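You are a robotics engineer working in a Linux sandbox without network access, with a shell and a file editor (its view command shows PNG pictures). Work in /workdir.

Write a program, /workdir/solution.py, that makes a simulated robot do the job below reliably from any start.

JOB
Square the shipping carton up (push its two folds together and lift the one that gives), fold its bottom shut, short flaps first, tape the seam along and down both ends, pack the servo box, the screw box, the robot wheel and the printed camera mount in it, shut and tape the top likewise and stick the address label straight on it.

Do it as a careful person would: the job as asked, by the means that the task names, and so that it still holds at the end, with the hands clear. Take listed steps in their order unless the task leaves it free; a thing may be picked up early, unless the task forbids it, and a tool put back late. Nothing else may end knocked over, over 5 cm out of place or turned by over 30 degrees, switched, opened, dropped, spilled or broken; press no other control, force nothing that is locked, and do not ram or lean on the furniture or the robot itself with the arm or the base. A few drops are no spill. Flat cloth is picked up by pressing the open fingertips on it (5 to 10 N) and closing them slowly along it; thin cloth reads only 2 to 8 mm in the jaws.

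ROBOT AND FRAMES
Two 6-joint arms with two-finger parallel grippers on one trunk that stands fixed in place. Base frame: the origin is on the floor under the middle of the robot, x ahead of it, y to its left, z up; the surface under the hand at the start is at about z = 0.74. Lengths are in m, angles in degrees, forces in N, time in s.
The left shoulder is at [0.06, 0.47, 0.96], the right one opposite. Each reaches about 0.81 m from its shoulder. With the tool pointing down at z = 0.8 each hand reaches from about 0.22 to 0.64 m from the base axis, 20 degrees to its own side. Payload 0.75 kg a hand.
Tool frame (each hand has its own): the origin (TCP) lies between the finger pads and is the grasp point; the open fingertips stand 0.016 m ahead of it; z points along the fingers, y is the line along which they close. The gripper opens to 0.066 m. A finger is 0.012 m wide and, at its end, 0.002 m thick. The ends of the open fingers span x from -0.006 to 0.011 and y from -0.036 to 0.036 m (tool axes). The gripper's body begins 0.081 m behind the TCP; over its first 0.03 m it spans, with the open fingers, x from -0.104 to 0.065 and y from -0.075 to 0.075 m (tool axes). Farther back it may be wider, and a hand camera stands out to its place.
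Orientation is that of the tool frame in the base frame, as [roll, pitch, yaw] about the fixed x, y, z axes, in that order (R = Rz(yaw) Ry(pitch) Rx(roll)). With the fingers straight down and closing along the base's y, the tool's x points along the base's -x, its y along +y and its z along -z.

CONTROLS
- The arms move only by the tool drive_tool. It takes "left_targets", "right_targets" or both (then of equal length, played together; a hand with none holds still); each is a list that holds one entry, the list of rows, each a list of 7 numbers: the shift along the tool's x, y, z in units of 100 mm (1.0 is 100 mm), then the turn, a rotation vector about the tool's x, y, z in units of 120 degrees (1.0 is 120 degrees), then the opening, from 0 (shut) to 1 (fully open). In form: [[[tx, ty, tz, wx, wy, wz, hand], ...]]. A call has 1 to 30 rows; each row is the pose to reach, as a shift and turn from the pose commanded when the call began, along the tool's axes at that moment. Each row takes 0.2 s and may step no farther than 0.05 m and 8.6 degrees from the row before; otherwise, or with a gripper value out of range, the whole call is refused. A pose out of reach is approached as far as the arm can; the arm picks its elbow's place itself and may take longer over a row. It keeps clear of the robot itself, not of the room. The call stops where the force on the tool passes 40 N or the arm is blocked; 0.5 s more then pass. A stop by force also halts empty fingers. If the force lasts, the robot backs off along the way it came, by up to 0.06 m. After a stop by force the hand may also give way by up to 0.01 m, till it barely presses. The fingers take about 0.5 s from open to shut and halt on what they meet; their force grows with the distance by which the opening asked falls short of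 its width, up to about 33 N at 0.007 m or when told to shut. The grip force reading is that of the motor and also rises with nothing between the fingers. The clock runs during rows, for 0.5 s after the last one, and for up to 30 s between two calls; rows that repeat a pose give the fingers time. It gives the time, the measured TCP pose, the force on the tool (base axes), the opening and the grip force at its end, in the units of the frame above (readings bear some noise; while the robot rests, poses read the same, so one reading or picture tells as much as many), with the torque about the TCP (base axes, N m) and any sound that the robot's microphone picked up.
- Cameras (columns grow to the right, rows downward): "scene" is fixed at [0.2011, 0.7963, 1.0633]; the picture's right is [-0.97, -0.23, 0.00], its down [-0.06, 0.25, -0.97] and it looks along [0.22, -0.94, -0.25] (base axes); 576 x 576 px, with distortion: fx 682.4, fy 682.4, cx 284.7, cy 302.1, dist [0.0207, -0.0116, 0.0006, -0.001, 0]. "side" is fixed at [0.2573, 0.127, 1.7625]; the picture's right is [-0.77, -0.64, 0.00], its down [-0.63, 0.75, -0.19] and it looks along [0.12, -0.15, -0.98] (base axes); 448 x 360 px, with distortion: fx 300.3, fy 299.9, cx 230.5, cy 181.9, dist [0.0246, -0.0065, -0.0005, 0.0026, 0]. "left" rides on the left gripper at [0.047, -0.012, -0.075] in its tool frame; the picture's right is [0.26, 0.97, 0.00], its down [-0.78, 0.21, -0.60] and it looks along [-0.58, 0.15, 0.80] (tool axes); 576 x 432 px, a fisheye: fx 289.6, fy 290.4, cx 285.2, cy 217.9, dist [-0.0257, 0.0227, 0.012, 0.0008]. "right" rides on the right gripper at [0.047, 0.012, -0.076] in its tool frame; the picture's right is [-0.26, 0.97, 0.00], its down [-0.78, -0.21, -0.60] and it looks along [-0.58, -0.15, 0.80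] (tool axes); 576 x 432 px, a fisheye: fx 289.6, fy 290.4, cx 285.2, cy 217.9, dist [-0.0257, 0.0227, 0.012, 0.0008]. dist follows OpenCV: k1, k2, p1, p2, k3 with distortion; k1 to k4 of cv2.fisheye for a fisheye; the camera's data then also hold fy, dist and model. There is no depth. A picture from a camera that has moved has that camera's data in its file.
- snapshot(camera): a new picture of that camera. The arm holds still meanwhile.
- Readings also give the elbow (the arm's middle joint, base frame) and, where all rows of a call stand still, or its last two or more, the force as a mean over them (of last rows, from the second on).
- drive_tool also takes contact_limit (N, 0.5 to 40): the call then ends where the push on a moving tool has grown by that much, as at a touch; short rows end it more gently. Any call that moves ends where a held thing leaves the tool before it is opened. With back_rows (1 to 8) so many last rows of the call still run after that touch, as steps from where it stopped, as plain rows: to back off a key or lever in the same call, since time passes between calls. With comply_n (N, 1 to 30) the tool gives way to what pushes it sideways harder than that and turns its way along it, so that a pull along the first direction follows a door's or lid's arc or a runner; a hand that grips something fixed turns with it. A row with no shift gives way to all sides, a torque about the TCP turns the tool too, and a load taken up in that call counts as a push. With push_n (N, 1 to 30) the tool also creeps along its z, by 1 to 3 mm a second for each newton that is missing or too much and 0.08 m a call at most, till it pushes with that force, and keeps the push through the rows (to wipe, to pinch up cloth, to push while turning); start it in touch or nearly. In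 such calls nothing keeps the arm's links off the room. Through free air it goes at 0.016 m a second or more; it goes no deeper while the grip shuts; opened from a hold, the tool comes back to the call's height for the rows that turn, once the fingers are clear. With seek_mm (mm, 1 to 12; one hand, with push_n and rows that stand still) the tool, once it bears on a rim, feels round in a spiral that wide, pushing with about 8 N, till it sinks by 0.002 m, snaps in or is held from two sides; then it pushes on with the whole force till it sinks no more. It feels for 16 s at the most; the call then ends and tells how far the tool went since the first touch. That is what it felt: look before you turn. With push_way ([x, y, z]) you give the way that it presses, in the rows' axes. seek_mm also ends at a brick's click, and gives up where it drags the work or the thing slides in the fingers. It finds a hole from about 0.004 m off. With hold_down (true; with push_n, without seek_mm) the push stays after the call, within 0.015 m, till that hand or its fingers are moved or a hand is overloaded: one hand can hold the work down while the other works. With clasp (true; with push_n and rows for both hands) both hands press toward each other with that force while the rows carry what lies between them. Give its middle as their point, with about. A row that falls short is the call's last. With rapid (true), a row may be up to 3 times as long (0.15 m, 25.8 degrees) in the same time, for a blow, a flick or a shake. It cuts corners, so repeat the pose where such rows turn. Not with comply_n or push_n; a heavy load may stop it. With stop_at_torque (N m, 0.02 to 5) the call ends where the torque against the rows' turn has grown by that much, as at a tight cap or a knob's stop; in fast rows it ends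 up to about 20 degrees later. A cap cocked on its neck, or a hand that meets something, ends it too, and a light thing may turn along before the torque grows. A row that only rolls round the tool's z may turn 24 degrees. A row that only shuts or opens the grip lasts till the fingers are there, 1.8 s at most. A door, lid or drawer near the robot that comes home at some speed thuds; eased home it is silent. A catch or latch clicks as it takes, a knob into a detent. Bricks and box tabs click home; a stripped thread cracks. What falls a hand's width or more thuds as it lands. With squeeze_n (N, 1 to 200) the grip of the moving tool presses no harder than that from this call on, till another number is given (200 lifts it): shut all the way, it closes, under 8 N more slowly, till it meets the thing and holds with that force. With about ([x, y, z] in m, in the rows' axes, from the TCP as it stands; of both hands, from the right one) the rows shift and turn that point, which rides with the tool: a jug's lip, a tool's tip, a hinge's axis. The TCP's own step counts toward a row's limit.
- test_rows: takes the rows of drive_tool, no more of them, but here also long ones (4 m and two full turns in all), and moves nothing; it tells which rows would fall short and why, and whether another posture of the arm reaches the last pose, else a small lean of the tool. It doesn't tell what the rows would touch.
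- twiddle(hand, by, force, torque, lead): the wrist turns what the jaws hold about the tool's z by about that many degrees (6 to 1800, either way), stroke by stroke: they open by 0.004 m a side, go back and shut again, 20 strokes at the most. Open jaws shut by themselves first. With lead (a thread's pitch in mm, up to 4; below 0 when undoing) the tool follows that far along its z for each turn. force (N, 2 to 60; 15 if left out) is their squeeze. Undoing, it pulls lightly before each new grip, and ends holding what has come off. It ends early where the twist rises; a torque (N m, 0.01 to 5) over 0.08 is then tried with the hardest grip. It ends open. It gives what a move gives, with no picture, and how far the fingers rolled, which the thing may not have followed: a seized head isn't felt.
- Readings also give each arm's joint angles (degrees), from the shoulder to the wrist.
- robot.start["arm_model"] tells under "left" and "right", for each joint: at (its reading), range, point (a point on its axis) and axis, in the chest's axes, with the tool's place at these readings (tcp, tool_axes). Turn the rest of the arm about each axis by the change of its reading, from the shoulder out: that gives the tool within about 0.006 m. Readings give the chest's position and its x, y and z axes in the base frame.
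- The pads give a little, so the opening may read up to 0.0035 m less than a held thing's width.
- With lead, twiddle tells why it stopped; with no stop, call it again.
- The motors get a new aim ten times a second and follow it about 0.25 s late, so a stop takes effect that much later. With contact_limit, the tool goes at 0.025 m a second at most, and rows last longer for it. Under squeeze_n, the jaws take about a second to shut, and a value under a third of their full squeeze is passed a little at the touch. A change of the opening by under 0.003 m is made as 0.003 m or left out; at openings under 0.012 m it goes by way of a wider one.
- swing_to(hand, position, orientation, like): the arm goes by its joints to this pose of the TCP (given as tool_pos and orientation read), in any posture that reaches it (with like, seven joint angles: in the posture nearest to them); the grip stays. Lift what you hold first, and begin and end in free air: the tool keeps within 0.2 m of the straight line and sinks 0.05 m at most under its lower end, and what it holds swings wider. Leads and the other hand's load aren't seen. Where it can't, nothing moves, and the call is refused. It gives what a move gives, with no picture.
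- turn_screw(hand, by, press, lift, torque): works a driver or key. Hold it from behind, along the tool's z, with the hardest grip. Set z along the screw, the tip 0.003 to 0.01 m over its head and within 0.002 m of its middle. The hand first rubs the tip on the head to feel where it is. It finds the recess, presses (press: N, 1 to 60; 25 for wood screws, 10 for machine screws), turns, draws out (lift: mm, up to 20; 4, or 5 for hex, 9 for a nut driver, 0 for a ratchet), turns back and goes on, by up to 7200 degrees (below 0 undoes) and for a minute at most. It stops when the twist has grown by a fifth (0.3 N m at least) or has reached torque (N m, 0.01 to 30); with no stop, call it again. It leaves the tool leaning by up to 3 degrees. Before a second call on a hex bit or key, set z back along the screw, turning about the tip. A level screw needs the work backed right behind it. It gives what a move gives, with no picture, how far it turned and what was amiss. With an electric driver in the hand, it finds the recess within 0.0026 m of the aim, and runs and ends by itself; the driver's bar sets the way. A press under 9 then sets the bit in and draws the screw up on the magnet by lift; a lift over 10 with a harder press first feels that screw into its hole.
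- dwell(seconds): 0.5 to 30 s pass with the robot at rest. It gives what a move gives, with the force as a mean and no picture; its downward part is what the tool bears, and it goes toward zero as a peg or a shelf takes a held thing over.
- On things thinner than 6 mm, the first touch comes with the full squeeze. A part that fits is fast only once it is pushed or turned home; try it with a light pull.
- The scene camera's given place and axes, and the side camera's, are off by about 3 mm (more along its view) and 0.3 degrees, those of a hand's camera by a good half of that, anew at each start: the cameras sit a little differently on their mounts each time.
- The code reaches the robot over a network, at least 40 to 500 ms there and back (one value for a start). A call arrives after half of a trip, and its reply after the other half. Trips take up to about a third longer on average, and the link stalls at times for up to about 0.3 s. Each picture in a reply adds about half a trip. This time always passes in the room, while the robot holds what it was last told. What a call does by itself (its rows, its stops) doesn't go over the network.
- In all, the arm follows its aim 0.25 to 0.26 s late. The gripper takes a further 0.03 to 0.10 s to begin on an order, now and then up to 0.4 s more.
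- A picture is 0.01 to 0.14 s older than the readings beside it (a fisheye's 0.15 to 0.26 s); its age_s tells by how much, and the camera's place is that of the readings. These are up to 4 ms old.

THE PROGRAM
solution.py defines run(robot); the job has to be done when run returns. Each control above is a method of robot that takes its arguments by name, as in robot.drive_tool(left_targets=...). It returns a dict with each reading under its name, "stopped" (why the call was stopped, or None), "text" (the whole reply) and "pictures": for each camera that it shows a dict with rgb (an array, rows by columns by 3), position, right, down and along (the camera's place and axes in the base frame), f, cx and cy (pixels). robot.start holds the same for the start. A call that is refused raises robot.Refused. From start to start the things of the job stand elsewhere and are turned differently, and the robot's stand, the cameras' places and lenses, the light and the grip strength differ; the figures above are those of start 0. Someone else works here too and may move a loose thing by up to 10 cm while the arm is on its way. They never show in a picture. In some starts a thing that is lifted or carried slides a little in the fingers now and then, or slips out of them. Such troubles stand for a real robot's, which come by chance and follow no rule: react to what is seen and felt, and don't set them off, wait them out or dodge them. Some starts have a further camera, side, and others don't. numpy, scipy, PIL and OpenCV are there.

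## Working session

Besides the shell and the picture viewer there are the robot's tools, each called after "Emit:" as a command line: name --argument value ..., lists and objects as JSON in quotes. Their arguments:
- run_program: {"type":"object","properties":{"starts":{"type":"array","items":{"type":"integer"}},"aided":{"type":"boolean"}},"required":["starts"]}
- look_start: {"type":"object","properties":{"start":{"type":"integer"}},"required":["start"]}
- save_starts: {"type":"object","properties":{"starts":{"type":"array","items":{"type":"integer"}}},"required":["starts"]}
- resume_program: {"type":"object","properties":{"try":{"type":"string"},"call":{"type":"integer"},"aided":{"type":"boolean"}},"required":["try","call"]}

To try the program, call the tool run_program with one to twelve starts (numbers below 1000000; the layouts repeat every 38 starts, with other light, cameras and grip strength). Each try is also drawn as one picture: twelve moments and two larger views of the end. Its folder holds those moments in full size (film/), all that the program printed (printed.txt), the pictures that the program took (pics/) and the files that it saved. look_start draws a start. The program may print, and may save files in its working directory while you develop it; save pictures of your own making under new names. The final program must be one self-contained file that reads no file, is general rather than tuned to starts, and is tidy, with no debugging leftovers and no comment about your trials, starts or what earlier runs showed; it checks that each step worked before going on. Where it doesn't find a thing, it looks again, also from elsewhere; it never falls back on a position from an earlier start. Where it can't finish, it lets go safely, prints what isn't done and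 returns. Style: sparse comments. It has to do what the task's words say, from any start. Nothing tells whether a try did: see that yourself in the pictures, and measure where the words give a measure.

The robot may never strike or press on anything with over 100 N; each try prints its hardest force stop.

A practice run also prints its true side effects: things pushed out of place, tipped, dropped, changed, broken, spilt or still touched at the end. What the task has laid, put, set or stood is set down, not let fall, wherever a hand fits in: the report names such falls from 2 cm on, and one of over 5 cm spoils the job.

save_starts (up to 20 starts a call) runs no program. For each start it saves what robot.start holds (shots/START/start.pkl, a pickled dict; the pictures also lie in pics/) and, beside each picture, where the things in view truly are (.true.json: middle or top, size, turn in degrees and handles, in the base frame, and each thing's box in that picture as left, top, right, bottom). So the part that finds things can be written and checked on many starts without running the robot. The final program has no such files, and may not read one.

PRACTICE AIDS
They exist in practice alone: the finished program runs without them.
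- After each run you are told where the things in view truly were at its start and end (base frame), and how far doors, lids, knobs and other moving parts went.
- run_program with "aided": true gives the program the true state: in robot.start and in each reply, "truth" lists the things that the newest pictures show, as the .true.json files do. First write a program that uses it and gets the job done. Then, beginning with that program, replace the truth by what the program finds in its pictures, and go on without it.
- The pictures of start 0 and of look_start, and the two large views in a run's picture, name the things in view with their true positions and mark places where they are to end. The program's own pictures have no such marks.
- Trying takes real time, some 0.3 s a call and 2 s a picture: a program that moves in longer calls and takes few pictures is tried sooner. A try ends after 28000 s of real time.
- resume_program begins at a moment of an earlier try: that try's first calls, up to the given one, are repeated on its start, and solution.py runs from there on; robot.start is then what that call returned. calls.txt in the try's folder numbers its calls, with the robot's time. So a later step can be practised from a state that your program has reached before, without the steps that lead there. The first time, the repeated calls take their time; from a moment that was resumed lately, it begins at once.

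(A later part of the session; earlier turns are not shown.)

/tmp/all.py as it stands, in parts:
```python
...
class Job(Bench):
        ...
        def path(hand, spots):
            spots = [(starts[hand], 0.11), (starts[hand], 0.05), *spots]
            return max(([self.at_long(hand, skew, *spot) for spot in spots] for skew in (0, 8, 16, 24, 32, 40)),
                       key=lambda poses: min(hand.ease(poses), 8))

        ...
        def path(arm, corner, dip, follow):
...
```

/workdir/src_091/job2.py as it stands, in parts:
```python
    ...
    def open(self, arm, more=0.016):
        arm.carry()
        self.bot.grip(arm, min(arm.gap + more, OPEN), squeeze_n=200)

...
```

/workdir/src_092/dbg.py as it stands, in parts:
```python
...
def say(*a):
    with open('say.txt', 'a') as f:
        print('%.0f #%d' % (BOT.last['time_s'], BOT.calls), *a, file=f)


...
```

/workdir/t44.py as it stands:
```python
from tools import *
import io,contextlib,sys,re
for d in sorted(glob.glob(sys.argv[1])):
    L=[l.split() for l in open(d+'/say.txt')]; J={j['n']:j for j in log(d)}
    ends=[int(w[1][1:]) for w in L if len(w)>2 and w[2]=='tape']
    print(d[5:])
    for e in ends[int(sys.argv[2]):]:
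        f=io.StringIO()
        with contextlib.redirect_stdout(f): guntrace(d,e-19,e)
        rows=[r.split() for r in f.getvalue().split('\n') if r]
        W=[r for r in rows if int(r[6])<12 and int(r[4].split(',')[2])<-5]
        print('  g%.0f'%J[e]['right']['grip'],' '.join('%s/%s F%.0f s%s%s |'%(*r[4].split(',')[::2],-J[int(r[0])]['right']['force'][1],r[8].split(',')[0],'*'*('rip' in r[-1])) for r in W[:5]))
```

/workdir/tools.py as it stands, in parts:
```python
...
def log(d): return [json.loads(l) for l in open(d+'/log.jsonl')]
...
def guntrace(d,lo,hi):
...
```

```bash
cd /workdir && cat src/job5.py
```

```text
    def straddle(self, height=0.0, push=FREE):
        """The open left hand with a finger on each long flap."""
        top, u, _ = self.rim()
        return (*by_tip(top - 0.062 * u + (height + 0.008) * Z, pointing(self.box[2], 50)), OPEN, push)

    def hold_shut(self):
        arm = self.left
        self.bot.travel({arm: [self.straddle(0.08), self.straddle()]}, self.height, OPEN)
        self.bot.move({arm: [self.straddle(0.055)]})
        self.bot.settle(arm)
        self.bot.move({arm: [self.straddle(0.03, -4 * Z), self.straddle(0.01, -12 * Z), self.straddle(0, -16 * Z)]}, step=0.01, insist=2)

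    def gun_arc(self, place, rises):
        """The right hand on the handle while the gun leans by so many degrees on its nose."""
        centre, axes = gun_frame(*place)
        spots = [centre + axes @ GUN_GRIP + 0.23 * ((1 - cos(rise)) * axes[:, 0] / 2 + sin(rise) * Z) for rise in rises]
        arcs = ([(p, pointing(place[2] + skew, dip, 180 * (axes[2, 2] < 0))) for p in spots] for skew in (0, 16, -16) for dip in (75, 90, 105))
        return max(arcs, key=lambda arc: min(self.right.ease(arc), 3))

    def lift_gun(self, place):
        """Lifts the gun by the end of its handle and lets it swing into line with the hand; False if the grip misses."""
        arm = self.right
        pose, *arc = self.gun_arc(place, (0, 15, 30, 45, 60, 75))
        self.bot.move({arm: [(*hover(pose, 0.05), 0.05)]})
        self.bot.settle(arm)
        if not self.descend(arm, pose):
            return False
        self.bot.grip(arm, 0, squeeze_n=200)
        if not 0.012 < arm.gap < 0.028:
            self.release(arm, pose, OPEN)
            return False
        self.astray = True
        arm.carry(arm.gap)
        hanging = arc[-1][0] + 0.04 * Z, frame(-Z, y=pose[1][:, 1])
        self.bot.move({arm: [(*point, None, 2 * Z) for point in arc] + [moved(arc[-1], 0.04 * Z), hanging]}, step=0.025, insist=1)
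        for squeeze in (20, 12, 8, 200):
            self.bot.grip(arm, 0, squeeze_n=squeeze)
        arm.carry(arm.gap, pose, ROLLER, 3.0)
        self.bot.move({arm: [(None, None, None, FREE)]})
        return True

    def take_gun(self):
        arm = self.right
        for _ in range(4):
            (pose,) = self.gun_arc(self.gun, [0])
            self.bot.travel({arm: [moved(hover(pose, 0.16), 0.04 * heading(self.gun[2])), pose]}, self.height, OPEN)
            before, found = self.gun, find_gun([self.bot.look(arm)], around(self.gun, 0.14))
            if found is None:
                found = find_gun(self.views(zip(OVER_GUN), [arm]))
            self.gun = before if found is None else found
            if found is not None and norm((found - before) * (1, 1, 0.002)) < 0.04 and self.lift_gun(found):
                return
        self.astray = True
        raise Failed('the tape gun could not be taken')

    def lay_gun(self):
        arm = self.right
        arc = self.gun_arc(self.gun, (80, 68, 56, 44, 32, 20, 10, 4, 0))
        self.bot.travel({arm: [moved(arc[0], 0.03 * Z)] + arc}, 1.06)
        arm.carry(arm.width)
        self.bot.move({arm: arc}, step=0.02, insist=1)
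        self.release(arm, arc[-1], 0.03)
        self.astray = False

    def topple(self, place):
        """Rolls the gun by its handle from its edge onto a side, where there is room onto its plate."""
        arm, (centre, axes), plans = self.right, gun_frame(*place), []
        spot = centre + axes @ GUN_GRIP
        spot[2] = max(spot[2], TABLE + 0.023)
        for side, about, dip in itertools.product((-1, 1), (0, 180), (75, 88)):
            way = side * axes[:, 2]
            edge, rolls = flat(spot) + 0.027 * way + TABLE * Z, [turn(np.cross(Z, way), k) for k in (0, 12, 24, 36, 48)]
            path = [(edge + R @ (spot - edge), R @ pointing(place[2], dip) @ turn(Z, about)) for R in rolls]
            room = clearance(footprint(*(centre + 0.08 * way)[:2], place[2], 0.3, 0.1), [self.body()])
            plans.append((min(self.grade(arm, [hover(path[0])] + path, OPEN, [self.body()]), room / 0.01, 0.6) - 0.1 * side, path))
        path = max(plans, key=lambda plan: plan[0])[1]
        self.bot.travel({arm: [hover(path[0])] + path}, self.height, OPEN)
        self.bot.move({arm: [hover(path[0], 0.04)]})
        self.bot.settle(arm)
        if self.descend(arm, path[0]):
            self.bot.grip(arm, 0, squeeze_n=200)
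            self.bot.move({arm: path[1:] + [(None, None, OPEN)] * 3}, step=0.01, insist=2)
            away = moved(path[-1], -0.05 * path[-1][1][:, 2])
            self.bot.move({arm: [away, moved(away, 0.06 * Z)]}, step=0.015, insist=1)

    def retrieve_gun(self):
        """Finds the gun where it fell and lays it back where it was taken."""
        self.rest(self.left)
        for _ in range(5):
            place = find_fallen(self.views(zip(OVER_GUN), [self.right]))
            if place is None:
                break
            place[2] = self.gun[2] + wrap(place[2] - self.gun[2])
            if place[3] % 180:
                self.topple(place)
            elif place[3] == 0 and norm((place[:3] - self.gun) * (1, 1, 0.002)) < 0.035:
                self.gun, self.astray = place[:3], False
                return
            else:
                arc = self.gun_arc(place, (0, 45, 75))
                self.bot.travel({self.right: [hover(arc[0])] + arc}, self.height, OPEN)
                if self.lift_gun(place):
                    return self.lay_gun()
        raise Failed('the tape gun could not be picked up again')

    def rolling(self, along, height, lean, play=0.0, push=FREE):
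        """The right hand with the gun's roller at a place by the seam; play is how far its nose has yielded upwards in the grip."""
        top, u, w = self.rim()
        nose = self.right.nose + play * Y
        R = frame(slant(-u, lean), x=-w) @ spun(np.cross(unit(nose), unit(ROLLER)))
        return top + along * u + (height + 0.003) * Z - R @ nose, R, 0, push

    def see_roller(self, along=None):
        """Finds with the left camera how far the gun has swung aside; along is where its roller bears on the seam."""
        arm, (top, u, w), shot = self.right, self.rim(), self.bot.look(self.left)
        p, R = arm.pose
        centre = p + R @ arm.nose
        if along is not None:
            centre = top + along * u + 0.015 * Z + (centre - top) @ w * w
        up, k = unit(np.cross(centre - shot.eye, w)), np.arange(-90, 91) / 1000
        tape = shot.at(shot.colour('tape'), shot.project(centre + k[:, None, None] * w + k[95:125, None] * up))
        bands = np.convolve(tape.mean(1), np.ones(55), 'same') / 48
        if bands.max() > 0.4:
            arm.nose = arm.nose + X * k[bands > bands.max() - 0.02].mean() / (R[:, 0] @ w)
        return bands.max() > 0.4

    def tape(self):
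        """Tapes from the middle of the seam to its right end and down the wall, and cuts."""
        def roll(*where, step=0.012):
            self.bot.move({self.left: [self.straddle(0, hold)], arm: [moved(self.rolling(*where), aside * w)]}, step=step, insist=1)
            heard.append(self.bot.heard)

        def steer():
            return np.clip(aside + 0.7 * (arm.short @ w - aside), -0.02, 0.02)

        arm, (_, u, w), hold, aside, heard = self.right, self.rim(), -16 * Z, 0.0, []
        self.bot.travel({arm: [self.rolling(0.02, 0.07, 42), self.rolling(0, 0, 33, 0.034), self.rolling(0.122, -0.04, 4)]}, 1.15)
        for height in (0.04, 0.026):
            if not self.see_roller():
                raise Failed('the tape gun is not to be seen')
            roll(-0.024, height, 40, step=0.03)
            self.bot.settle(arm)
        self.see_roller()
        roll(-0.024, 0.012, 40)
        for along, lean in ((-0.022, 34), (-0.008, 34), (0.01, 35), (0.03, 35), (0.05, 34), (0.07, 29), (0.086, 21), (0.098, 12)):
            roll(along, 0.012, lean, 0.034, 1.5 * u - 4.5 * Z)
            self.see_roller(along)
            aside = steer()
        roll(0.108, 0.012, 5, 0, 2 * u)
        force = 8.5 if self.depth == ON_FLAPS else 11
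        for out, low, play in ((0.128, -0.014, 0), (0.136, -0.016, -0.02), (0.136, -0.022, -0.02)):
            hold = 6 * u - 16 * Z
            roll(out, 0.01, 4, play, 2 * u)
            wall, aside = 0.12, steer()
            roll(out + max(0, arm.short @ u), low, 3, play)
            for height in np.linspace(low, -0.039, 5):
                roll(wall, height, 3, play, -force * u)
                wall, aside = np.clip(wall - arm.short @ u, 0.106, 0.13), steer()
                force = np.clip(force + 0.7 * (5.5 - arm.force @ u) * (height < low), 7, 16)
            if arm.short[2] > -0.006 and 'rip' in ''.join(heard[-5:]):
                break
        aside = 0.0
        roll(0.138, -0.045, 8, -0.02)
        roll(0.14, -0.038, 50, -0.02, step=0.03)
        self.bot.settle(arm)
        for out, lean, force in ((0.008, 51, 0), (0.002, 52, 4), (0, 53, 6), (0, 56, 6),
                                 (-0.003, 52, 8), (-0.003, 48, 8), (-0.005, 55, 9), (-0.005, 60, 9)):
            roll(wall + out, -0.038, lean, -0.02, -force * u)
            if 'snap' in heard[-1]:
                break
        roll(0.16, -0.025, 54, -0.02, step=0.02)
        self.bot.move({self.left: [self.straddle(), self.straddle(0.08)]}, step=0.02, insist=1)

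    def see_tape(self):
        """Whether the left and the right half of the seam are taped, each with its tail down the wall."""
        shots = self.see_box(self.flaps(90, 90, 90, 90), self.flaps(53, 90, 53, 90))
        top, u, w = self.rim()
        self.bot.travel({arm: [(top - 0.09 * way - 0.17 * slant(way, 38), pointing(bearing(way), 52))]
                         for arm, way in ((self.left, u), (self.right, -u))}, self.height, OPEN)
        shots += [self.bot.look(arm) for arm in self.arms]
        return [least_tape(shots, top + 0.003 * Z, end * u, w) > 0.12 for end in (-1, 1)]

    def seal(self):
        """Tapes one half of the seam, turns the carton round and tapes the other."""
        for _ in range(6):
            left, right = self.see_tape()
            self.shut = left or right
            if left and right:
                self.taped = True
                return
            self.turn_box(-93, right)
            self.hold_shut()
            self.take_gun()
            self.tape()
            self.lay_gun()
        raise Failed('the seam could not be taped')
```

```bash
cd /workdir && python3 t44.py 'runs/094*' 0; grep -n "least\|tape\|STOP\|stop" runs/094_*/say.txt | cut -c1-220 | head -60
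```

```text
094_start218
  g22 131/-27 F-2 s-2 | 120/-42 F9 s4 | 120/-49 F9 s1* | 120/-56 F8 s0 | 120/-62 F4 s0 |
  g22 133/-11 F-5 s-4 | 132/-33 F-2 s-3 | 122/-46 F8 s2* | 122/-50 F9 s0 | 122/-57 F7 s0 |
  g22 133/-7 F-6 s-4 | 134/-34 F-3 s-4 | 123/-45 F10 s2* | 123/-52 F6 s0 | 123/-59 F6 s0 |
  g22 136/-11 F-5 s-5 | 134/-34 F-4 s-4 | 123/-44 F8 s2 | 123/-50 F5 s0* | 122/-57 F6 s0 |
094_start219
  g20 133/-17 F-5 s-2 | 133/-43 F-4 s-2 | 123/-45 F12 s1* | 123/-50 F8 s0 | 122/-57 F6 s0 |
  g20 132/-18 F-5 s-1 | 133/-44 F-3 s-1 | 122/-44 F13 s1* | 123/-50 F11 s0 | 122/-57 F10 s0 |
  g20 133/-12 F-5 s-2 | 132/-35 F-1 s-1 | 122/-43 F9 s2* | 122/-49 F9 s0 | 123/-57 F8 s0 |
  g20 134/-13 F-5 s-2 | 134/-37 F-1 s-2 | 122/-45 F9 s5* | 122/-51 F10 s0 | 122/-58 F5 s0 |
runs/094_start218/say.txt:23:270 #173 STOP stopped in row 8 (right hand): the held thing left the tool; the commanded pose is now the
runs/094_start218/say.txt:26:296 #189 STOP stopped in row 8 (right hand): the held thing left the tool; the commanded pose is now the
runs/094_start218/say.txt:37:370 #243 least_tape -0.01
runs/094_start218/say.txt:38:370 #243 least_tape -0.01
runs/094_start218/say.txt:51:450 #317 tape (300,-135,866 -95) bbf=90 fbf=90 lbf=94 lw=91 rbf=91
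runs/094_start218/say.txt:53:460 #323 MARK tape1
runs/094_start218/say.txt:55:468 #329 least_tape -0.00
runs/094_start218/say.txt:56:468 #329 least_tape 0.32
runs/094_start218/say.txt:72:589 #431 tape (458,-151,866 84) bbf=90 fbf=90 lbf=94 lw=91 rbf=90
runs/094_start218/say.txt:74:599 #437 MARK tape2
runs/094_start218/say.txt:76:607 #443 least_tape 0.48
runs/094_start218/say.txt:77:607 #443 least_tape 0.00
runs/094_start218/say.txt:90:672 #506 tape (459,-153,866 84) bbf=90 fbf=90 lbf=94 lw=91 rbf=90
runs/094_start218/say.txt:92:682 #512 MARK tape3
runs/094_start218/say.txt:94:690 #518 least_tape 0.46
runs/094_start218/say.txt:95:690 #518 least_tape -0.01
runs/094_start218/say.txt:106:752 #579 tape (457,-156,866 84) bbf=90 fbf=90 lbf=94 lw=91 rbf=90
runs/094_start218/say.txt:108:762 #585 MARK tape4
runs/094_start219/say.txt:32:331 #226 least_tape 0.00
runs/094_start219/say.txt:33:331 #226 least_tape -0.00
runs/094_start219/say.txt:47:412 #303 tape (302,-134,866 -95) bbf=90 fbf=90 ftf=2 lbf=90 lw=90
runs/094_start219/say.txt:49:422 #309 MARK tape1
runs/094_start219/say.txt:51:431 #315 least_tape -0.00
runs/094_start219/say.txt:52:431 #315 least_tape -0.01
runs/094_start219/say.txt:65:494 #379 tape (305,-135,866 -95) bbf=90 btf=2 fbf=90 lbf=90 lw=90
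runs/094_start219/say.txt:67:504 #385 MARK tape2
runs/094_start219/say.txt:69:513 #391 least_tape -0.00
runs/094_start219/say.txt:70:513 #391 least_tape -0.01
runs/094_start219/say.txt:83:575 #453 tape (305,-138,866 -95) bbf=90 fbf=90 lbf=90 lw=90
runs/094_start219/say.txt:84:580 #456 STOP stopped in row 11 (right hand): the force on the tool passed its limit at 40 N (the readin
runs/094_start219/say.txt:86:585 #460 MARK tape3
runs/094_start219/say.txt:88:597 #470 least_tape -0.00
runs/094_start219/say.txt:89:597 #470 least_tape 0.32
runs/094_start219/say.txt:104:716 #573 tape (460,-152,866 85) bbf=90 fbf=90 lbf=90 lw=90 rbf=90
runs/094_start219/say.txt:106:726 #579 MARK tape4
```

```bash
cd /workdir && cat src/job3.py; cat exp/r3.py; cat exp/stand_in.py
```

```text
class Job(Bench):
    def see_box(self, *guesses):
        """Place, squareness and flaps of the standing carton."""
        for wide in (1.15, 1.4):
            shots = self.watch(vec(*guesses[0][:2], TABLE + self.depth + 0.04), wide=wide)
            fit = fit_box(shots, self.depth, guesses, self.shut)
            if fit.share > 0.55:
                self.box = fit.x
                return shots
        raise Failed('the carton is not to be seen')

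    def see_carton(self):
        """Looks whether the carton lies or stands, where both may be, and how."""
        if self.tube is None:
            return self.see_box(self.box, self.flaps(90, 90, 90, 90), self.flaps(53, 89, 53, 89), self.flaps(0, 80, 0, 80),
                                *(self.box + by * np.eye(8)[2] for by in (-40, 40, -85, 85)))
        places = [place[:3] for place in (self.tube, self.box) if place is not None]
        for wide in (1.2, 1.45):
            shots = self.watch(vec(*np.mean(places, 0)[:2], TABLE + 0.06 * len(places)), wide=wide)
            squares = (85, 2, 40) if self.depth is None else (88,)
            guesses = [np.r_[place, square] for place in places for square in squares]
            fit = tube = best_fit(shots, lambda *x: lying(*x, 90 * self.taped), guesses, np.r_[PLACE, 15])
            if self.box is not None:
                box = fit_box(shots, self.depth, [np.r_[place, self.box[3:]] for place in places[::-1]], self.shut)
                fit = max(tube, box, key=lambda fit: fit.share)
            if fit.share > 0.6:
                self.tube, self.box = (fit.x, None) if fit is tube else (None, fit.x)
                return shots
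        raise Failed('the carton is not to be seen')

    def bend(self, place, squeeze, higher):
        """Pushes the two folds together, lifts the right one and bends the walls past square, so that they stay."""
        def push(square, force):
            self.bot.move({left: [(*low, None, 0.5 * force * u)], right: [(*moved(far_fold(place, square), lift), None, -force * u)]},
                          step=0.012, insist=2)

        left, right, u = self.left, self.right, heading(place[2])
        lean = self.opening(place[:3], 0.3) or (0, 45)
        out = unit(flat(vec(*place[:2], 0) - shoulder(LEFT)))
        brace, first = u - 0.6 * out * (out @ u), place[3] * (place[3] > 10)
        low, rising = near_fold(place, *lean), [near_fold(place, *lean, raised) for raised in (5, 10, 18, 26, 34, 42, 50)]
        starts = {left: moved(low, -0.013 * u), right: moved(far_fold(place, first), 0.013 * u)}
        self.bot.travel({left: [moved(starts[left], 0.015 * Z), low] + rising,
                         right: [moved(starts[right], 0.01 * Z), far_fold(place, 45), far_fold(place, 86)]}, self.height, 0)
        self.bot.settle(left, right)
        self.bot.move({left: [moved(starts[left], -0.005 * Z)], right: [moved(starts[right], -0.0117 * Z * (not first))]}, step=0.007)
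        level = np.clip([arm.pose[0][2] - starts[arm][0][2] for arm in self.arms], -0.012, (0.005, -0.003))
        low, lift = moved(low, (level[0] - 0.001) * Z), (level[1] + 0.0077 + higher) * Z * (not first)
        self.bot.move({right: [moved(starts[right], lift - 0.004 * u)]})
        self.bot.settle(right, within=0.0006, tries=3)
        for force in (0, 4, 8):
            push(first, force)
        if not first:
            for square, force in [(0, 12), (3.5, 12)] + [(7.5, force) for force in np.arange(12, squeeze + 1, 3.5)]:
                push(square, force)
        for square in (10, 14, 19, 25, 32, 40, 50, 62, 74, 86):
            if square > first:
                push(square, np.interp(square, (10, 35, 86), (12 if first else squeeze, 10, 8)))
            span = norm(right.pose[0] + TIP * right.pose[1][:, 2] - left.pose[0] - TIP * left.pose[1][:, 2])
            if square == 32 and not first and span > 0.359:
                for square in (20, 10, 0):
                    push(square, 6)
                break
        else:
            self.bot.move({left: [(*moved(pose, 0.003 * u), None, 8 * brace) for pose in rising]}, step=0.012, insist=2)
            self.bot.wait(6)
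            self.bot.move({left: [(*pose, None, 2 * brace) for pose in rising[::-1] + [moved(low, 0.004 * Z)]]}, step=0.015, insist=2)
        self.bot.move({arm: [(None, None, None, FREE), moved(arm.goal, way + 0.02 * Z), moved(arm.goal, way + 0.08 * Z)]
                       for arm, way in ((left, -0.03 * u), (right, 0.05 * u * (square > 40) + 0.005 * u))}, step=0.015, insist=2)

    def square_up(self):
        for squeeze, higher in ((22.5, 0), (22.5, 0.001), (26, 0), (26, -0.001), (26, 0.002)):
            if self.tube[3] < 10:
                self.lay_out()
            if self.tube[3] < 76:
                place, self.tube = self.tube, np.r_[self.flat, 85]
                self.bend(place, squeeze, higher)
                self.see_carton()
        if self.tube[3] < 76:
            raise Failed('the carton does not stay square')

    def stand(self, depth):
        """Takes the lying carton by its upper flap and stands it with that end up."""
        if self.box is not None:
            return
        arm, u = self.left, heading(self.tube[2])
        path = standing_up(arm, self.tube + np.r_[(WIDE * cos(self.tube[3]) * u)[:2], 0, 0], self.site, depth)
        before = moved(path[0], -0.042 * heading(self.tube[2] + 90))
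        self.rest(self.right)
        self.bot.travel({arm: [moved(before, 0.03 * Z), before] + path}, 1.0, 0.045)
        self.bot.move({arm: [before]})
        self.bot.settle(arm)
        self.bot.move({arm: [path[0]]}, step=0.02)
        self.bot.grip(arm, 0, squeeze_n=200)
        self.depth, self.box, self.shut = depth, np.r_[self.site, 90, 0, 0, 0, 0], False
        arm.carry(CARD)
        self.bot.move({arm: [moved(pose, 0.01 * Z) for pose in path[1:]] + path[-1:]}, step=0.02, insist=1)
        self.bot.settle(arm, within=0.005, tries=1)
        self.loosen(arm, 0.042)
        self.bot.move({arm: [arm.highest(arm.aim, path[-1][0][2] + 0.05)]}, step=0.03)
        self.see_carton()
        if self.box is None:
            raise Failed('the carton did not come to stand')


_lay = Job.lay_gun
_count = [0]
def _laid(self):
    _lay(self); _count[0] += 1; mark(self, 'tape%d' % _count[0])
    if _count[0] >= 4: raise KeyError('enough')
Job.lay_gun = _laid


def run(robot):
    global TRIES
    TRIES = 1
    job = Job(robot)
    stages(job, todo(job, 'survey', 'sealed'))


def loud(on):
    BOT.loud = on


def todo(job, first, last):
    steps = [('survey', job.survey), ('square', job.square_up), ('stood', lambda: job.stand(ON_FLAPS)), ('folded', job.fold), ('sealed', job.seal),
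             ('tipped', job.tip_over), ('upright', lambda: job.stand(ON_BOTTOM)), *[(n, (lambda k=k: job.pack(k))) for n, k in zip(('servo', 'screw', 'wheel', 'packed'), ITEMS)], ('folded2', job.fold), ('sealed2', job.seal), ('labelled', job.stick_label), ('label', job.return_feeder)]
    names = [n for n, _ in steps]
    return steps[names.index(first):names.index(last) + 1]


def resync(job, robot, run, name):
    restore(job, '/workdir/runs/%s/ck_%s.pkl' % (run, name))
    BOT.last.update({k: v for k, v in robot.start.items() if k != 'pictures'})
    for a in job.arms:
        a.read(robot.start); a.opening = a.gap; a.rest()
    for a in job.arms:
        job.bot.swing(a, a.q)


def auto(robot, last='label', tweak=None):
    import glob, os
    job = Job(robot); best = []
    for f in sorted(glob.glob('/workdir/runs/*/say.txt'))[::-1][:80]:
        for l in open(f):
            w = l.split()
            if len(w) > 3 and w[2] == 'MARK' and abs(float(w[0]) - robot.start['time_s']) < 12:
                r = _pickle.load(open(os.path.dirname(f) + '/ck_%s.pkl' % w[3], 'rb'))[3]
                best.append((norm(vec(*r['left_tool_pos']) - robot.start['left_tool_pos']) + norm(vec(*r['right_tool_pos']) - robot.start['right_tool_pos']) + abs(float(w[0]) - robot.start['time_s']) / 1000, f.split('/')[-2], w[3]))
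    _, run, name = min(best)
    say('RESUME', run, name, '%.4f' % _)
    resync(job, robot, run, name)
    if tweak: tweak(job)
    steps = todo(job, 'survey', last); names = [n for n, _ in steps]
    if name.startswith('failed_'):
        job.let_go(); job.review()
    stages(job, steps[names.index(name[7:]) if name.startswith('failed_') else names.index(name) + 1:])
```

```bash
cd /workdir && python3 -c "
from tools import *
guntrace('runs/094_start219',268,303)
print()
guntrace('runs/094_start218',405,431)
"; python3 t44.py 'runs/091*' 0;  python3 t44.py 'runs/090*' 0 | head -40
```

```text
268 n -1,-39,233 ro -20,-3,20 phi 41 sh 0,1,0 box 303,-134,866 
270 n -2,-40,233 ro -23,-1,12 phi 41 sh 2,1,-3 box 303,-134,866 
271 n 3,-9,235 ro -21,-4,12 phi 35 sh 2,1,-6 box 303,-134,866 rip
273 n 2,-9,235 ro -5,0,11 phi 35 sh 0,1,-7 box 303,-134,866 rip
275 n 0,-10,236 ro 14,2,10 phi 36 sh 0,1,-7 box 303,-134,866 rip
277 n 1,-12,236 ro 34,3,10 phi 37 sh 2,1,-7 box 303,-134,866 rip
279 n 2,-10,236 ro 51,0,11 phi 35 sh 2,3,-7 box 303,-134,866 rip
281 n 3,-12,236 ro 70,2,10 phi 31 sh 4,1,-7 box 303,-134,866 rip
283 n 4,-9,236 ro 84,2,11 phi 22 sh 3,-1,-7 box 303,-134,866 rip
285 n 5,-11,235 ro 98,2,10 phi 13 sh 0,-1,-6 box 303,-134,866 rip
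287 n 3,-36,234 ro 111,1,9 phi 6 sh -4,1,-2 box 303,-134,866 
288 n 4,-57,231 ro 133,-2,-17 phi 11 sh -2,1,0 box 303,-135,866 
289 n 6,-59,231 ro 133,-2,-43 phi 10 sh -2,1,0 box 303,-135,866 
290 n 5,-63,230 ro 123,-3,-45 phi 11 sh 1,1,-1 box 303,-135,866 snap, rip
291 n 3,-63,229 ro 123,1,-50 phi 11 sh 0,0,-2 box 303,-135,866 
292 n 4,-63,230 ro 122,-3,-57 phi 11 sh 0,1,-2 box 303,-135,866 
293 n 2,-63,229 ro 123,-2,-63 phi 11 sh 0,2,-1 box 303,-135,866 
294 n 3,-64,229 ro 124,-2,-71 phi 11 sh 0,1,-1 box 303,-135,866 
295 n 3,-61,230 ro 141,-3,-55 phi 11 sh 0,1,-1 box 303,-135,866 
296 n 2,-65,229 ro 153,-3,-47 phi 53 sh -1,3,2 box 303,-135,866 
297 n 2,-63,230 ro 150,2,-45 phi 53 sh 0,-2,1 box 303,-135,866 
298 n 2,-63,231 ro 137,1,-45 phi 54 sh -1,-2,0 box 303,-135,866 
299 n 3,-65,230 ro 128,-2,-45 phi 55 sh 3,-1,0 box 303,-135,866 
300 n 3,-64,230 ro 127,-2,-44 phi 56 sh 3,0,0 box 303,-135,866 
301 n 3,-64,230 ro 128,-2,-43 phi 59 sh 2,0,0 box 303,-135,866 snap
302 n 1,-64,230 ro 170,4,-31 phi 57 sh 0,-3,0 box 303,-135,866 
303 n 3,-63,230 ro 170,3,-30 phi 56 sh 0,-3,-1 box 302,-134,866 

405 n 12,-8,237 ro 29,1,11 phi 36 sh 2,-2,-6 box 460,-150,866 rip
407 n 12,-8,236 ro 50,0,11 phi 35 sh 1,-1,-6 box 460,-150,866 rip
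409 n 14,-9,237 ro 68,1,10 phi 30 sh 2,-3,-6 box 460,-150,866 rip
411 n 15,-10,236 ro 86,-2,9 phi 22 sh 1,-3,-5 box 460,-150,866 rip
413 n 13,-10,236 ro 97,-2,9 phi 13 sh 1,-3,-4 box 460,-150,866 rip
415 n 13,-31,235 ro 108,-3,11 phi 5 sh -3,-2,1 box 460,-150,866 
416 n 14,-47,234 ro 133,-5,-11 phi 8 sh -4,-1,3 box 459,-150,866 
417 n 16,-45,234 ro 132,-5,-33 phi 7 sh -3,-1,2 box 459,-150,866 
418 n 13,-61,231 ro 122,-6,-46 phi 11 sh 2,-1,2 box 459,-150,866 snap, rip
419 n 14,-59,231 ro 122,-5,-50 phi 10 sh 0,-2,1 box 459,-150,866 
420 n 13,-59,231 ro 122,-3,-57 phi 10 sh 0,-1,2 box 459,-150,866 
421 n 14,-62,230 ro 123,-7,-65 phi 11 sh 0,0,1 box 459,-150,866 
422 n 14,-61,231 ro 122,-6,-71 phi 11 sh 0,-1,2 box 459,-150,866 
423 n 13,-59,231 ro 143,-3,-56 phi 11 sh -2,0,2 box 459,-150,866 
424 n 12,-58,231 ro 148,-5,-44 phi 52 sh -2,2,2 box 459,-150,866 
425 n 11,-60,230 ro 146,-2,-42 phi 52 sh 1,-1,0 box 459,-150,866 
426 n 11,-60,230 ro 135,-2,-43 phi 54 sh -1,0,0 box 459,-151,866 
427 n 13,-59,231 ro 124,-8,-44 phi 54 sh 3,2,2 box 459,-151,866 
428 n 11,-59,231 ro 125,-4,-44 phi 56 sh 1,1,2 box 459,-151,866 
429 n 10,-59,231 ro 126,-4,-43 phi 59 sh 1,1,1 box 459,-151,866 snap
430 n 12,-59,231 ro 165,-2,-27 phi 56 sh 0,-1,-1 box 458,-151,866 
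431 n 12,-59,231 ro 165,-2,-26 phi 56 sh 0,-1,-1 box 458,-151,866 
091_start159
  g24 132/-20 F-3 s-2 | 122/-31 F9 s3 | 122/-46 F8 s4* | 121/-53 F9 s0 | 121/-60 F0 s0* |
  g24 131/-23 F-4 s-2 | 123/-40 F9 s5* | 122/-47 F10 s1 | 122/-53 F6 s0 | 122/-60 F1 s0* |
090_start158
  g32 137/-21 F-4 s-2 | 126/-21 F12 s1* | 126/-31 F7 s1 | 126/-40 F6 s0 | 126/-49 F0 s0* |
  g32 126/-22 F-4 s-1 | 119/-22 F13 s0* | 120/-32 F6 s0 | 120/-42 F3 s0* | 119/-47 F4 s0 |
  g33 128/-17 F-3 s-2 | 119/-17 F10 s0* | 120/-29 F2 s1* | 120/-38 F3 s0 | 120/-46 F3 s0* |
  g32 132/-21 F-4 s-3 | 122/-21 F12 s-1* | 123/-32 F0 s0 | 123/-40 F2 s0 | 123/-48 F1 s0* |
090_start159
  g24 133/-24 F-3 s-2 | 122/-27 F9 s3* | 122/-43 F5 s3 | 121/-56 F6 s2* | 122/-67 F8 s0 |
  g24 133/-23 F-4 s-2 | 122/-27 F8 s3* | 121/-40 F6 s2 | 121/-56 F5 s2* | 121/-69 F4 s2 |
  g24 134/-21 F-4 s-2 | 123/-25 F8 s2 | 123/-38 F2 s2 | 122/-49 F2 s1 | 123/-62 F0 s1 |
  g24 132/-21 F-3 s-2 | 123/-30 F8 s2 | 123/-41 F1 s2 | 122/-54 F2 s1 | 122/-64 F1 s1 |
  g24 131/-21 F-3 s-2 | 121/-28 F8 s2 | 121/-40 F1 s2 | 121/-53 F1 s1 | 122/-63 F2 s1 |
  g24 132/-21 F-3 s-3 | 121/-26 F8 s1* | 122/-38 F0 s1 | 122/-50 F2 s1 | 122/-61 F2 s1 |
  g24 136/-22 F-4 s-1 | 123/-22 F7 s3 | 122/-39 F3 s3 | 122/-53 F0 s2 | 122/-64 F2 s1 |
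  g24 133/-20 F-3 s-2 | 122/-22 F8 s3 | 122/-37 F2 s2 | 121/-48 F1 s1 | 121/-58 F1 s1 |
  g24 134/-25 F-4 s-3 | 121/-24 F8 s2 | 121/-39 F2 s2 | 121/-50 F0 s1 | 121/-62 F0 s1 |
  g24 134/-23 F-3 s-2 | 121/-22 F9 s3 | 121/-37 F1 s2 | 121/-48 F1 s1 | 121/-60 F2 s1* |
  g24 136/-24 F-4 s-1 | 121/-22 F6 s4 | 121/-34 F6 s2 | 120/-47 F4 s2 | 121/-59 F2 s1* |
  g24 134/-24 F-2 s-2 | 121/-26 F8 s2 | 121/-40 F2 s3 | 121/-53 F1 s2* | 121/-65 F2 s1* |
  g24 133/-20 F-3 s-2 | 122/-23 F8 s3 | 121/-34 F6 s2 | 121/-49 F2 s2* | 122/-61 F2 s1 |
  g24 133/-20 F-4 s-2 | 123/-24 F7 s3* | 122/-36 F3 s2 | 121/-47 F1 s1* | 122/-60 F2 s1* |
  g24 135/-20 F-4 s-2 | 122/-22 F8 s3 | 122/-33 F4 s2 | 122/-45 F2 s1* | 121/-55 F0 s1* |
  g24 135/-20 F-3 s-2 | 121/-20 F8 s4 | 120/-36 F4 s3 | 120/-51 F3 s3* | 120/-64 F2 s1* |
  g24 136/-20 F-3 s-2 | 123/-22 F9 s4 | 123/-37 F6 s2 | 123/-54 F4 s3* | 122/-66 F4 s2* |
090_start161
  g23 128/-20 F-2 s-3 | 120/-31 F10 s1* | 120/-45 F4 s2* | 120/-56 F6 s1 | 119/-64 F6 s0 |
  g24 126/-19 F-4 s-2 | 122/-37 F11 s1* | 123/-47 F6 s0* | 122/-53 F5 s0 | 123/-64 F1 s0 |
  g23 127/-19 F-3 s-2 | 122/-39 F10 s1* | 123/-50 F8 s1* | 122/-58 F8 s0 | 122/-64 F6 s0 |
  g23 132/-17 F-2 s-3 | 124/-20 F9 s0* | 122/-27 F1 s0 | 123/-38 F2 s0 | 123/-50 F1 s0* |
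  g22 127/-18 F-2 s-4 | 121/-36 F9 s0* | 122/-47 F2 s1 | 121/-53 F2 s0* | 122/-64 F1 s0 |
090_start163
  g32 136/-20 F-4 s-2 | 125/-18 F10 s1* | 125/-28 F7 s0 | 124/-36 F6 s0 | 125/-48 F2 s0* |
  g32 125/-18 F-4 s-1 | 117/-20 F14 s-1* | 119/-31 F4 s0 | 118/-38 F3 s0 | 118/-46 F2 s0* |
  g32 128/-19 F-3 s-2 | 118/-19 F12 s0* | 120/-31 F8 s1 | 120/-39 F4 s0 | 120/-47 F2 s0* |
  g34 127/-16 F-4 s-1 | 120/-20 F11 s0* | 120/-28 F2 s0 | 119/-37 F2 s0 | 119/-45 F3 s0* |
  g33 130/-18 F-3 s-2 | 124/-19 F12 s-3* | 124/-29 F1 s0 | 124/-37 F3 s0 | 124/-45 F4 s0* |
090_start164
  g33 134/-22 F1 s-3 | 123/-25 F10 s0* | 124/-39 F6 s1 | 123/-49 F6 s1* | 123/-57 F2 s0 |
  g33 125/-26 F-3 s-2 | 120/-41 F11 s1* | 121/-55 F7 s1 | 120/-62 F6 s0 | 120/-70 F3 s0 |
  g33 129/-20 F-4 s-2 | 120/-23 F11 s0* | 120/-32 F2 s0 | 119/-41 F4 s1* | 120/-54 F3 s1* |
  g33 129/-19 F-2 s-2 | 123/-34 F10 s1* | 124/-44 F3 s1* | 123/-52 F2 s1 | 123/-63 F2 s0* |
```

```bash
cd /workdir && cat src/bot.py
```

```text
# -------------------------------------------------------------------- arms

YIELD = vec(0.65, 0.121, 0.095, 0.35, 0.3, 1.0)
DRAG, DRAG_PER_TORQUE = vec(0.13, 0.17, 0.46, 0.17, 0.2, 0.25), vec(0, 0.07, 0, 0.3, 0, 0)
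FAULTS = np.r_[1.2, 0.3, 0.3, 3.0, 2.0, 3.0, [0.002] * 3, [0.003] * 3, [0.005] * 3]
OPEN, TIP = 0.066, 0.016
FREE = np.zeros(3)


def between(a, b, t):
    return (a[0] + (b[0] - a[0]) * t, a[1] @ spun(rotvec(a[1].T @ b[1]) * t), *(u + (v - u) * t for u, v in zip(a[2:], b[2:])))


class Arm:
    """One arm in true coordinates: it allows for its joints' offsets, sag and friction."""

    def __init__(self, side, reply):
        self.side, self.name = side, 'left' if side == LEFT else 'right'
        self.faults, self.way = 0 * FAULTS, np.zeros(6)
        self.white = self.fingers = None
        self.carry()
        self.read(reply)
        self.opening = self.gap
        self.rest()

    def carry(self, width=0.0, origin=None, nose=FREE, weight=0.0):
        self.width, self.origin, self.nose, self.weight = width, origin, nose, weight

    def read(self, reply):
        R = Rot.from_euler('xyz', reply[self.name + '_orientation'], degrees=True).as_matrix()
        self.reading = vec(*reply[self.name + '_tool_pos']), R
        rough = np.delete(vec(*reply[self.name + '_joint angles']), 2)
        fine = follow(self.side, rough, *self.reading)
        self.angles = fine if fine is not None and np.abs(fine - rough).max() < 0.3 else rough
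        self.gap, self.force = reply[self.name + '_finger_gap'], vec(*reply[self.name + '_ft_force'])

    def rest(self):
        """Goes on from where the arm stands. What it is told there is known only roughly until its next swing."""
        self.sent, self.goal, self.aim = self.reading, self.pose, self.q
        self.trim, self.push, self.adrift = np.zeros(6), FREE, True

    def recalibrate(self, faults):
        self.aim, self.faults = self.aim + (faults - self.faults)[:6], faults
        self.goal = self.posed(self.aim)

    def posed(self, q):
        p, R = forward(self.side, q)
        return p + self.faults[12:], R

    def solve(self, q, p, R):
        return follow(self.side, q, p - self.faults[12:], R)

    @property
    def q(self):
        return self.angles + self.faults[:6]

    @property
    def pose(self):
        return self.posed(self.q)

    @property
    def short(self):
        return self.goal[0] - self.pose[0]

    def command(self, p, R, push):
        """What to send so that the tool comes to a pose and pushes there with a force."""
        q = self.solve(self.aim, p, R)
        if q is None or margin(q) < min(-2, margin(self.aim) - 1.5):
            raise Failed('the %s hand cannot reach %s' % (self.name, np.round(p, 2)))
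        self.way = np.clip(self.way + (q - self.aim) / 0.15, -1, 1)
        self.trim = self.trim * math.exp(-norm(q - self.aim) / 150)
        self.aim, self.goal, self.push = q, (p, R), push
        load = torques(self.side, q, [(push, self.nose), (self.weight * Z, self.nose / 2)])
        q = q - self.faults[:6] + YIELD * load + self.way * (DRAG + DRAG_PER_TORQUE * np.abs(load)) + self.trim
        q[2] = max(q[2], 13)
        return forward(self.side, q)

    def correct(self, gain=1.0, most=6.0):
        error = self.aim - self.q
        error[np.abs(error) < 0.1] = 0
        self.way = np.where(error * self.way < 0, np.sign(error), self.way)
        self.trim = np.clip(self.trim + gain * error, -most, most)

    def postures(self, poses):
        return postures(self.side, [(pose[0] - self.faults[12:], pose[1]) for pose in poses])

    def ease(self, poses):
        return max((least for _, least in self.postures(poses)), default=-np.inf)

    def highest(self, q, height):
        """The pose over that of a posture, up to a height and leaning as little as may be, that the arm reaches from it."""
        def ease(*poses):
            return min(self.postures([(p, R), *poses]), key=lambda found: norm(wrap(found[0] - q)), default=(q, -np.inf))[1]

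        p, R = self.posed(q)
        axis, least = np.cross(p - shoulder(self.side), Z), min(ease() - 1, 4)
        poses = ((vec(p[0], p[1], z), turn(axis, lean) @ R) for z in np.arange(height, p[2], -0.02) for lean in range(0, 41, 8))
        return next((pose for pose in poses if ease(pose) > least), (p, R))


class Robot:
    def __init__(self, robot):
        self.api = robot
        self.left, self.right = self.arms = Arm(LEFT, robot.start), Arm(RIGHT, robot.start)
        self.heard = ''

    def take(self, reply):
        for arm in self.arms:
            arm.read(reply)
        self.heard += ' '.join(line for line in reply['text'].split('\n') if line.startswith('heard')) + ' '
        return reply

    def move(self, ways, step=0.04, spin=7.0, insist=0, **options):
        """Takes each arm through its waypoints (place, axes, opening, push); None keeps a value. False if stopped."""
        now = {arm: (*arm.goal, arm.opening, arm.push) for arm in ways}
        rows = []
        for k in range(max(map(len, ways.values()))):
            then = {}
            for arm, way in ways.items():
                point = (tuple(way[min(k, len(way) - 1)]) + (None,) * 4)[:4]
                then[arm] = tuple(old if new is None else new for old, new in zip(now[arm], point))
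            n = math.ceil(max(max(norm(then[arm][0] - now[arm][0]) / step, angle_between(then[arm][1], now[arm][1]) / spin,
                                  norm(then[arm][3] - now[arm][3]) / 4, 0.5) for arm in ways) - 1e-6)
            rows += [{arm: between(now[arm], then[arm], (i + 1) / n) for arm in ways} for i in range(n)]
            now = then
        self.heard = ''
        for _ in range(insist + 1):
            kept = {arm: dict(vars(arm)) for arm in ways}
            try:
                orders = [{arm: (*arm.command(p, R, push), gap) for arm, (p, R, gap, push) in row.items()} for row in rows]
            except Failed:
                for arm in ways:
                    vars(arm).update(kept[arm])
                raise
            rows = rows[self.play(orders, **options):]
            if not rows:
                return True
        return False

    def play(self, orders, **options):
        """Sends the orders in steps that the controls accept; gives how many of them were carried out."""
        last = {arm: (*arm.sent, arm.opening) for arm in self.arms}
        steps = []
        for k, order in enumerate(orders):
            order = {**last, **order}
            n = math.ceil(max(max(norm(order[arm][0] - last[arm][0]) / 0.0495, angle_between(order[arm][1], last[arm][1]) / 8.5, 1)
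                              for arm in last))
            steps += [(k, {arm: between(last[arm], order[arm], (i + 1) / n) for arm in last}) for i in range(n)]
            last = order
        size = math.ceil(len(steps) / math.ceil(len(steps) / 30))
        for i in range(0, len(steps), size):
            part, targets = steps[i:i + size], {}
            for arm in last:
                p0, R0 = arm.sent
                targets[arm.name + '_targets'] = [[
                    [*map(float, R0.T @ (p - p0) * 10), *map(float, np.degrees(rotvec(R0.T @ R)) / 120), float(np.clip(gap / OPEN, 0, 1))]
                    for p, R, gap in (row[arm] for _, row in part)]]
            reply = self.take(self.api.drive_tool(**targets, **options))
            row = re.search(r'stopped in row (\d+)', reply['text'])
            k, reached = part[min(int(row[1]), len(part)) - 1 if row else -1]
            for arm in last:
                *arm.sent, arm.opening = reached[arm]
            if not self.went(reply):
                return k
        return len(orders)

    def went(self, reply):
        """Whether a move ran to its end. A lost load is a failure."""
        halted = [arm for arm in self.arms if reply['stopped'] or arm.name + ' hand out of reach' in reply['text']]
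        for arm in halted:
            arm.rest()
        for arm in self.arms:
            if arm.width and (arm.gap < arm.width - 0.008 or arm.name + ' hand): the held thing left' in (reply['stopped'] or '')):
                arm.carry()
                raise Failed('something slipped out of the %s hand' % arm.name)
        return not halted

    def settle(self, *arms, within=0.002, tries=2):
        for _ in range(tries):
            off = [arm for arm in arms if norm(arm.short) > within]
            if off:
                for arm in off:
                    arm.correct()
                self.move({arm: [()] for arm in off})

    def grip(self, arm, opening, **options):
        return self.move({arm: [(None, None, opening)] * 2}, **options)

    def wait(self, seconds):
        self.take(self.api.dwell(seconds=seconds))

    def swing(self, arm, q):
        if margin(q) < -2:
            return False
        kept = dict(vars(arm))
        arm.aim, arm.trim = q, np.zeros(6)
        p, R = arm.command(*arm.posed(q), FREE)
        try:
            reply = self.take(self.api.swing_to(hand=arm.name, position=p.tolist(), like=np.insert(q, 2, 0).tolist(),
                                                orientation=Rot.from_matrix(R).as_euler('xyz', degrees=True).tolist()))
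        except self.api.Refused:
            vars(arm).update(kept)
            return False
        arm.sent, arm.adrift = (p, R), False
        return self.went(reply)

    def route(self, arm, path, height, opening):
        """Waypoints to the start of a path in a posture that suits it; where only a swing gets there, the arm swings now."""
        p, R = path[0][:2]
        first = arm.highest(arm.aim, height)
        if arm.adrift and self.move({arm: [first]}):
            self.swing(arm, arm.aim)
        for q, least in sorted(arm.postures(path), key=lambda k: -min(k[1], 14) - k[1] / 100 - 4 * (k[0][4] * arm.aim[4] > 0)):
            if least < -5:
                break
            last = arm.highest(q, height)
            q0, q1, start, end = arm.solve(arm.aim, *first), arm.solve(q, *last), first[0], last[0]
            shares = np.linspace(0, 1, math.ceil(max(norm(end - start) / 0.04, np.abs(q1 - q0).max() / 7, 1)) + 1)[1:]
            bowed = [(*arm.posed(q0 + (q1 - q0) * t), opening) for t in shares]
            straight = [(start + (end - start) * t, pose[1], opening) for t, pose in zip(shares, bowed)]
            level = [(vec(*bow[0][:2], pose[0][2]), *pose[1:]) for bow, pose in zip(bowed, straight)]
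            for way in (straight, bowed, level):
                if joins(arm, [first] + way, q1) and min(pose[0][2] for pose in way) > min(start[2], end[2]) - 0.02:
                    return [first] + way + [(p, R, opening)]
            self.move({arm: [first]})
            if self.swing(arm, q1):
                return [(p, R, opening)]
        raise Failed('the %s hand cannot reach %s' % (arm.name, np.round(p, 2)))

    def travel(self, paths, height, opening=None):
        """Brings each arm to the start of its path by way of a safe height."""
        ways = {arm: self.route(arm, path, height, opening) for arm, path in paths.items()}
        longest = max(map(len, ways.values()))
        ways = {arm: way[:-1] + (way[-2:-1] or [()]) * (longest - len(way)) + way[-1:] for arm, way in ways.items()}
        if not self.move(ways, step=0.045, spin=8) and any(norm(arm.pose[0] - path[0][0]) > 0.012 for arm, path in paths.items()):
            raise Failed('something is in the way of the hands')

    def look(self, arm):
        shot = Shot(self.api.snapshot(camera=arm.name)['pictures'][arm.name], arm.white, arm)
        shot.fingers = arm.fingers if arm.gap > 0.06 else None
        return shot


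def joins(arm, way, end):
    q = arm.aim
    for pose in way:
        q = arm.solve(q, *pose[:2])
        if q is None or margin(q) < 2 or abs(q[4]) < 8:
            return False
    return np.abs(q - end).max() < 20
```

```bash
cd /workdir && cat > t47.py <<'EOF'
from tools import *
import io,contextlib,sys,re
rowsall=[]
for d in sorted(sum((glob.glob(p) for p in sys.argv[1:]),[])):
    if not os.path.exists(d+'/say.txt'): continue
    L=[l.split() for l in open(d+'/say.txt')]; J={j['n']:j for j in log(d)}
    ends=[int(w[1][1:]) for w in L if len(w)>2 and w[2]=='tape']
    out=[]
    for e in ends:
        f=io.StringIO()
        with contextlib.redirect_stdout(f): guntrace(d,e-34,e)
        rows=[r.split() for r in f.getvalue().split('\n') if r]
        k0=max((k for k,r in enumerate(rows) if int(r[4].split(',')[0])<104 and int(r[6])<16),default=None)
        if k0 is None or k0+5>=len(rows): continue
        W=rows[k0+1:]
        k=next((k for k,r in enumerate(W) if -J[int(r[0])]['right']['force'][1]>5 and k>=2),None)
        if k is None: continue
        r=W[k]
        out.append('%s>%s%s'%(W[k-1][4].split(',')[2],r[4].split(',')[2],'!'*('snap' in ' '.join(r))+'*'*('rip' in ' '.join(r))))
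    if ends: print(d[5:],'g%.0f'%J[ends[0]]['right']['grip'],' '.join(out[:7]))
EOF
python3 t47.py 'runs/088*' 'runs/090*' 'runs/091*' 'runs/094*'; cat src/plan.py
```

```text
088_start114 g30 -22>-27* -18>-21* -14>-21* -13>-35*
088_start118 g25 -17>-38* -19>-37* -14>-29* -12>-33*
088_start122 g27 -18>-35* -17>-27* -16>-22* -17>-34*
088_start124 g33 -16>-19* -15>-19* -11>-17* -12>-16*
088_start132 g33 -21>-24* -22>-24* -20>-17* -18>-18*
088_start135 g33 -21>-21* -19>-21* -13>-36* -10>-35*
088_start140 g30 -18>-19*
088_start142 g31 -20>-22* -12>-14*
088_start144 g22 -21>-29 -21>-38* -15>-16 -18>-26 -16>-24 -15>-27 -17>-22
090_start158 g32 -22>-22* -17>-17* -21>-21*
090_start159 g24 -24>-27* -23>-27* -21>-25 -21>-30 -21>-28 -21>-26* -22>-22
090_start161 g23 -20>-31* -19>-37* -19>-39* -17>-20* -18>-36*
090_start163 g32 -18>-20* -19>-19* -16>-20* -18>-19*
090_start164 g33 -22>-25* -26>-41* -20>-23* -19>-34*
090_start165 g33 -24>-29* -21>-32* -17>-20* -18>-38*
090_start166 g33 -18>-41* -20>-34* -14>-23* -15>-20*
090_start169 g33 -22>-29* -22>-38* -20>-26* -18>-22*
090_start171 g33 -21>-31* -21>-36* -17>-17* -17>-21*
090_start172 g33 -23>-33* -21>-32* -20>-23* -23>-33*
090_start176 g24 -20>-21* -22>-45!* -21>-26* -19>-22* -19>-29*
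090_start178 g29 -23>-25*
091_start159 g24 -20>-31 -23>-40*
094_start218 g22 -27>-42 -33>-46!* -34>-45!* -34>-44
094_start219 g20 -43>-45!* -44>-44!* -35>-43* -37>-45!*


# ----------------------------------------------------------------- planning

def grasps(name):
    """Turn against the item, dip and width of each grip on two opposite sides."""
    colour, size = ITEMS[name]
    turns = range(0, 360, 30) if colour == 'orange' else (90, 270) if colour == 'yellow' else (0, 180, 90, 270)
    return [(k, dip, size[0] if k % 180 else size[1]) for k in turns for dip in (90, 78, 66, 54, 42, 102, 114)
            if size[0] < 0.06 or k % 180 == 0]


def holding(place, grasp):
    return vec(place[0], place[1], TABLE + 0.021), pointing(place[2] + grasp[0], grasp[1])


def hover(pose, by=0.1):
    return pose[0] + by * unit(Z - pose[1][:, 2]), pose[1]


def moved(pose, by):
    return (pose[0] + by, *pose[1:])


def edge_on(tip, azimuth, dip, across=None):
    """Shut fingers with the flat of their tip ahead, the camera towards the robot."""
    return by_tip(tip, frame(slant(heading(azimuth), dip), x=heading(wrap(azimuth + 90, 180) + 180 if across is None else across)))


def by_pad(spot, azimuth, dip, gap):
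    """Open fingers, one over the other, with the end of the lower one's pad at a spot."""
    p, R = edge_on(spot, azimuth, dip)
    return p + R[:, 1] * np.sign(R[2, 1]) * gap / 2, R, gap


def near_fold(place, skew, dip=55, raised=0.0):
    """The left hand at the fold that stays down; raised turns that fold up about the front wall's other end."""
    tip = vec(place[0], place[1], TABLE + 0.001) + heading(place[2]) * (LONG / 2 - 0.003 - LONG * cos(raised)) + Z * LONG * sin(raised)
    return edge_on(tip, place[2] + skew, 55 + (dip - 55) * raised / 50)


def far_fold(place, square):
    """The right hand with the edge of its tip in the fold that rises."""
    tip = vec(place[0], place[1], TABLE + 0.0077) + heading(place[2]) * (LONG / 2 + 0.003 + WIDE * cos(square))
    return edge_on(tip + Z * (WIDE - 0.017) * sin(square), place[2] + 180, 70)


def stand_path(start, end, depth, along, dip):
    """The left hand on the upper flap while the tube turns from its front wall onto the end that is depth from its middle."""
    path = []
    for t in np.linspace(0, 1, 10):
        x, y, yaw = start[:3] + (end - start[:3]) * t
        u, tip = heading(yaw), 90 * t
        centre = vec(x, y, TABLE + 0.0785 * cos(tip) + depth * sin(tip))
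        path.append((centre + turn(u, 90 - tip) @ (along * u + 0.0769 * heading(yaw + 90) + 0.115 * Z),
                     turn(u, min(90 - tip, 72)) @ pointing(yaw, dip)))
    return path


def standing_up(arm, start, end, depth):
    return max((stand_path(start, end, depth, *grip) for grip in ((-0.04, 50), (-0.055, 50), (-0.055, 42), (-0.055, 57), (-0.06, 35))),
               key=lambda path: min(arm.ease(path), 14))


def pressing(side, places, spot, dip):
    """An open hand on one spot of the flat carton at each of its places."""
    tips = [vec(x, y, TABLE + 0.009) + turn(Z, yaw) @ vec(*spot, 0) for x, y, yaw in places]
    azimuth = bearing(tips[0] + tips[-1] - 2 * shoulder(side)) - (places[0][2] + places[-1][2]) / 2
    return [by_tip(tip, pointing(azimuth + place[2], dip)) for tip, place in zip(tips, places)]


def on_label(end, yaw, dip, skew):
    """The left hand on the faces of the label's end, which slopes down by dip."""
    R = turn(heading(yaw + 90), dip) @ frame(heading(yaw + skew), x=heading(yaw + skew - 90))
    return by_tip(end + 0.013 * slant(heading(yaw), dip), R)


SLOTS = {'servo box': (-0.03, 1), 'screw box': (-0.025, -1), 'robot wheel': (0.045, -1), 'camera mount': (0.035, 1)}
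ROUND_ABOUT = 'robot wheel', 'camera mount'
```

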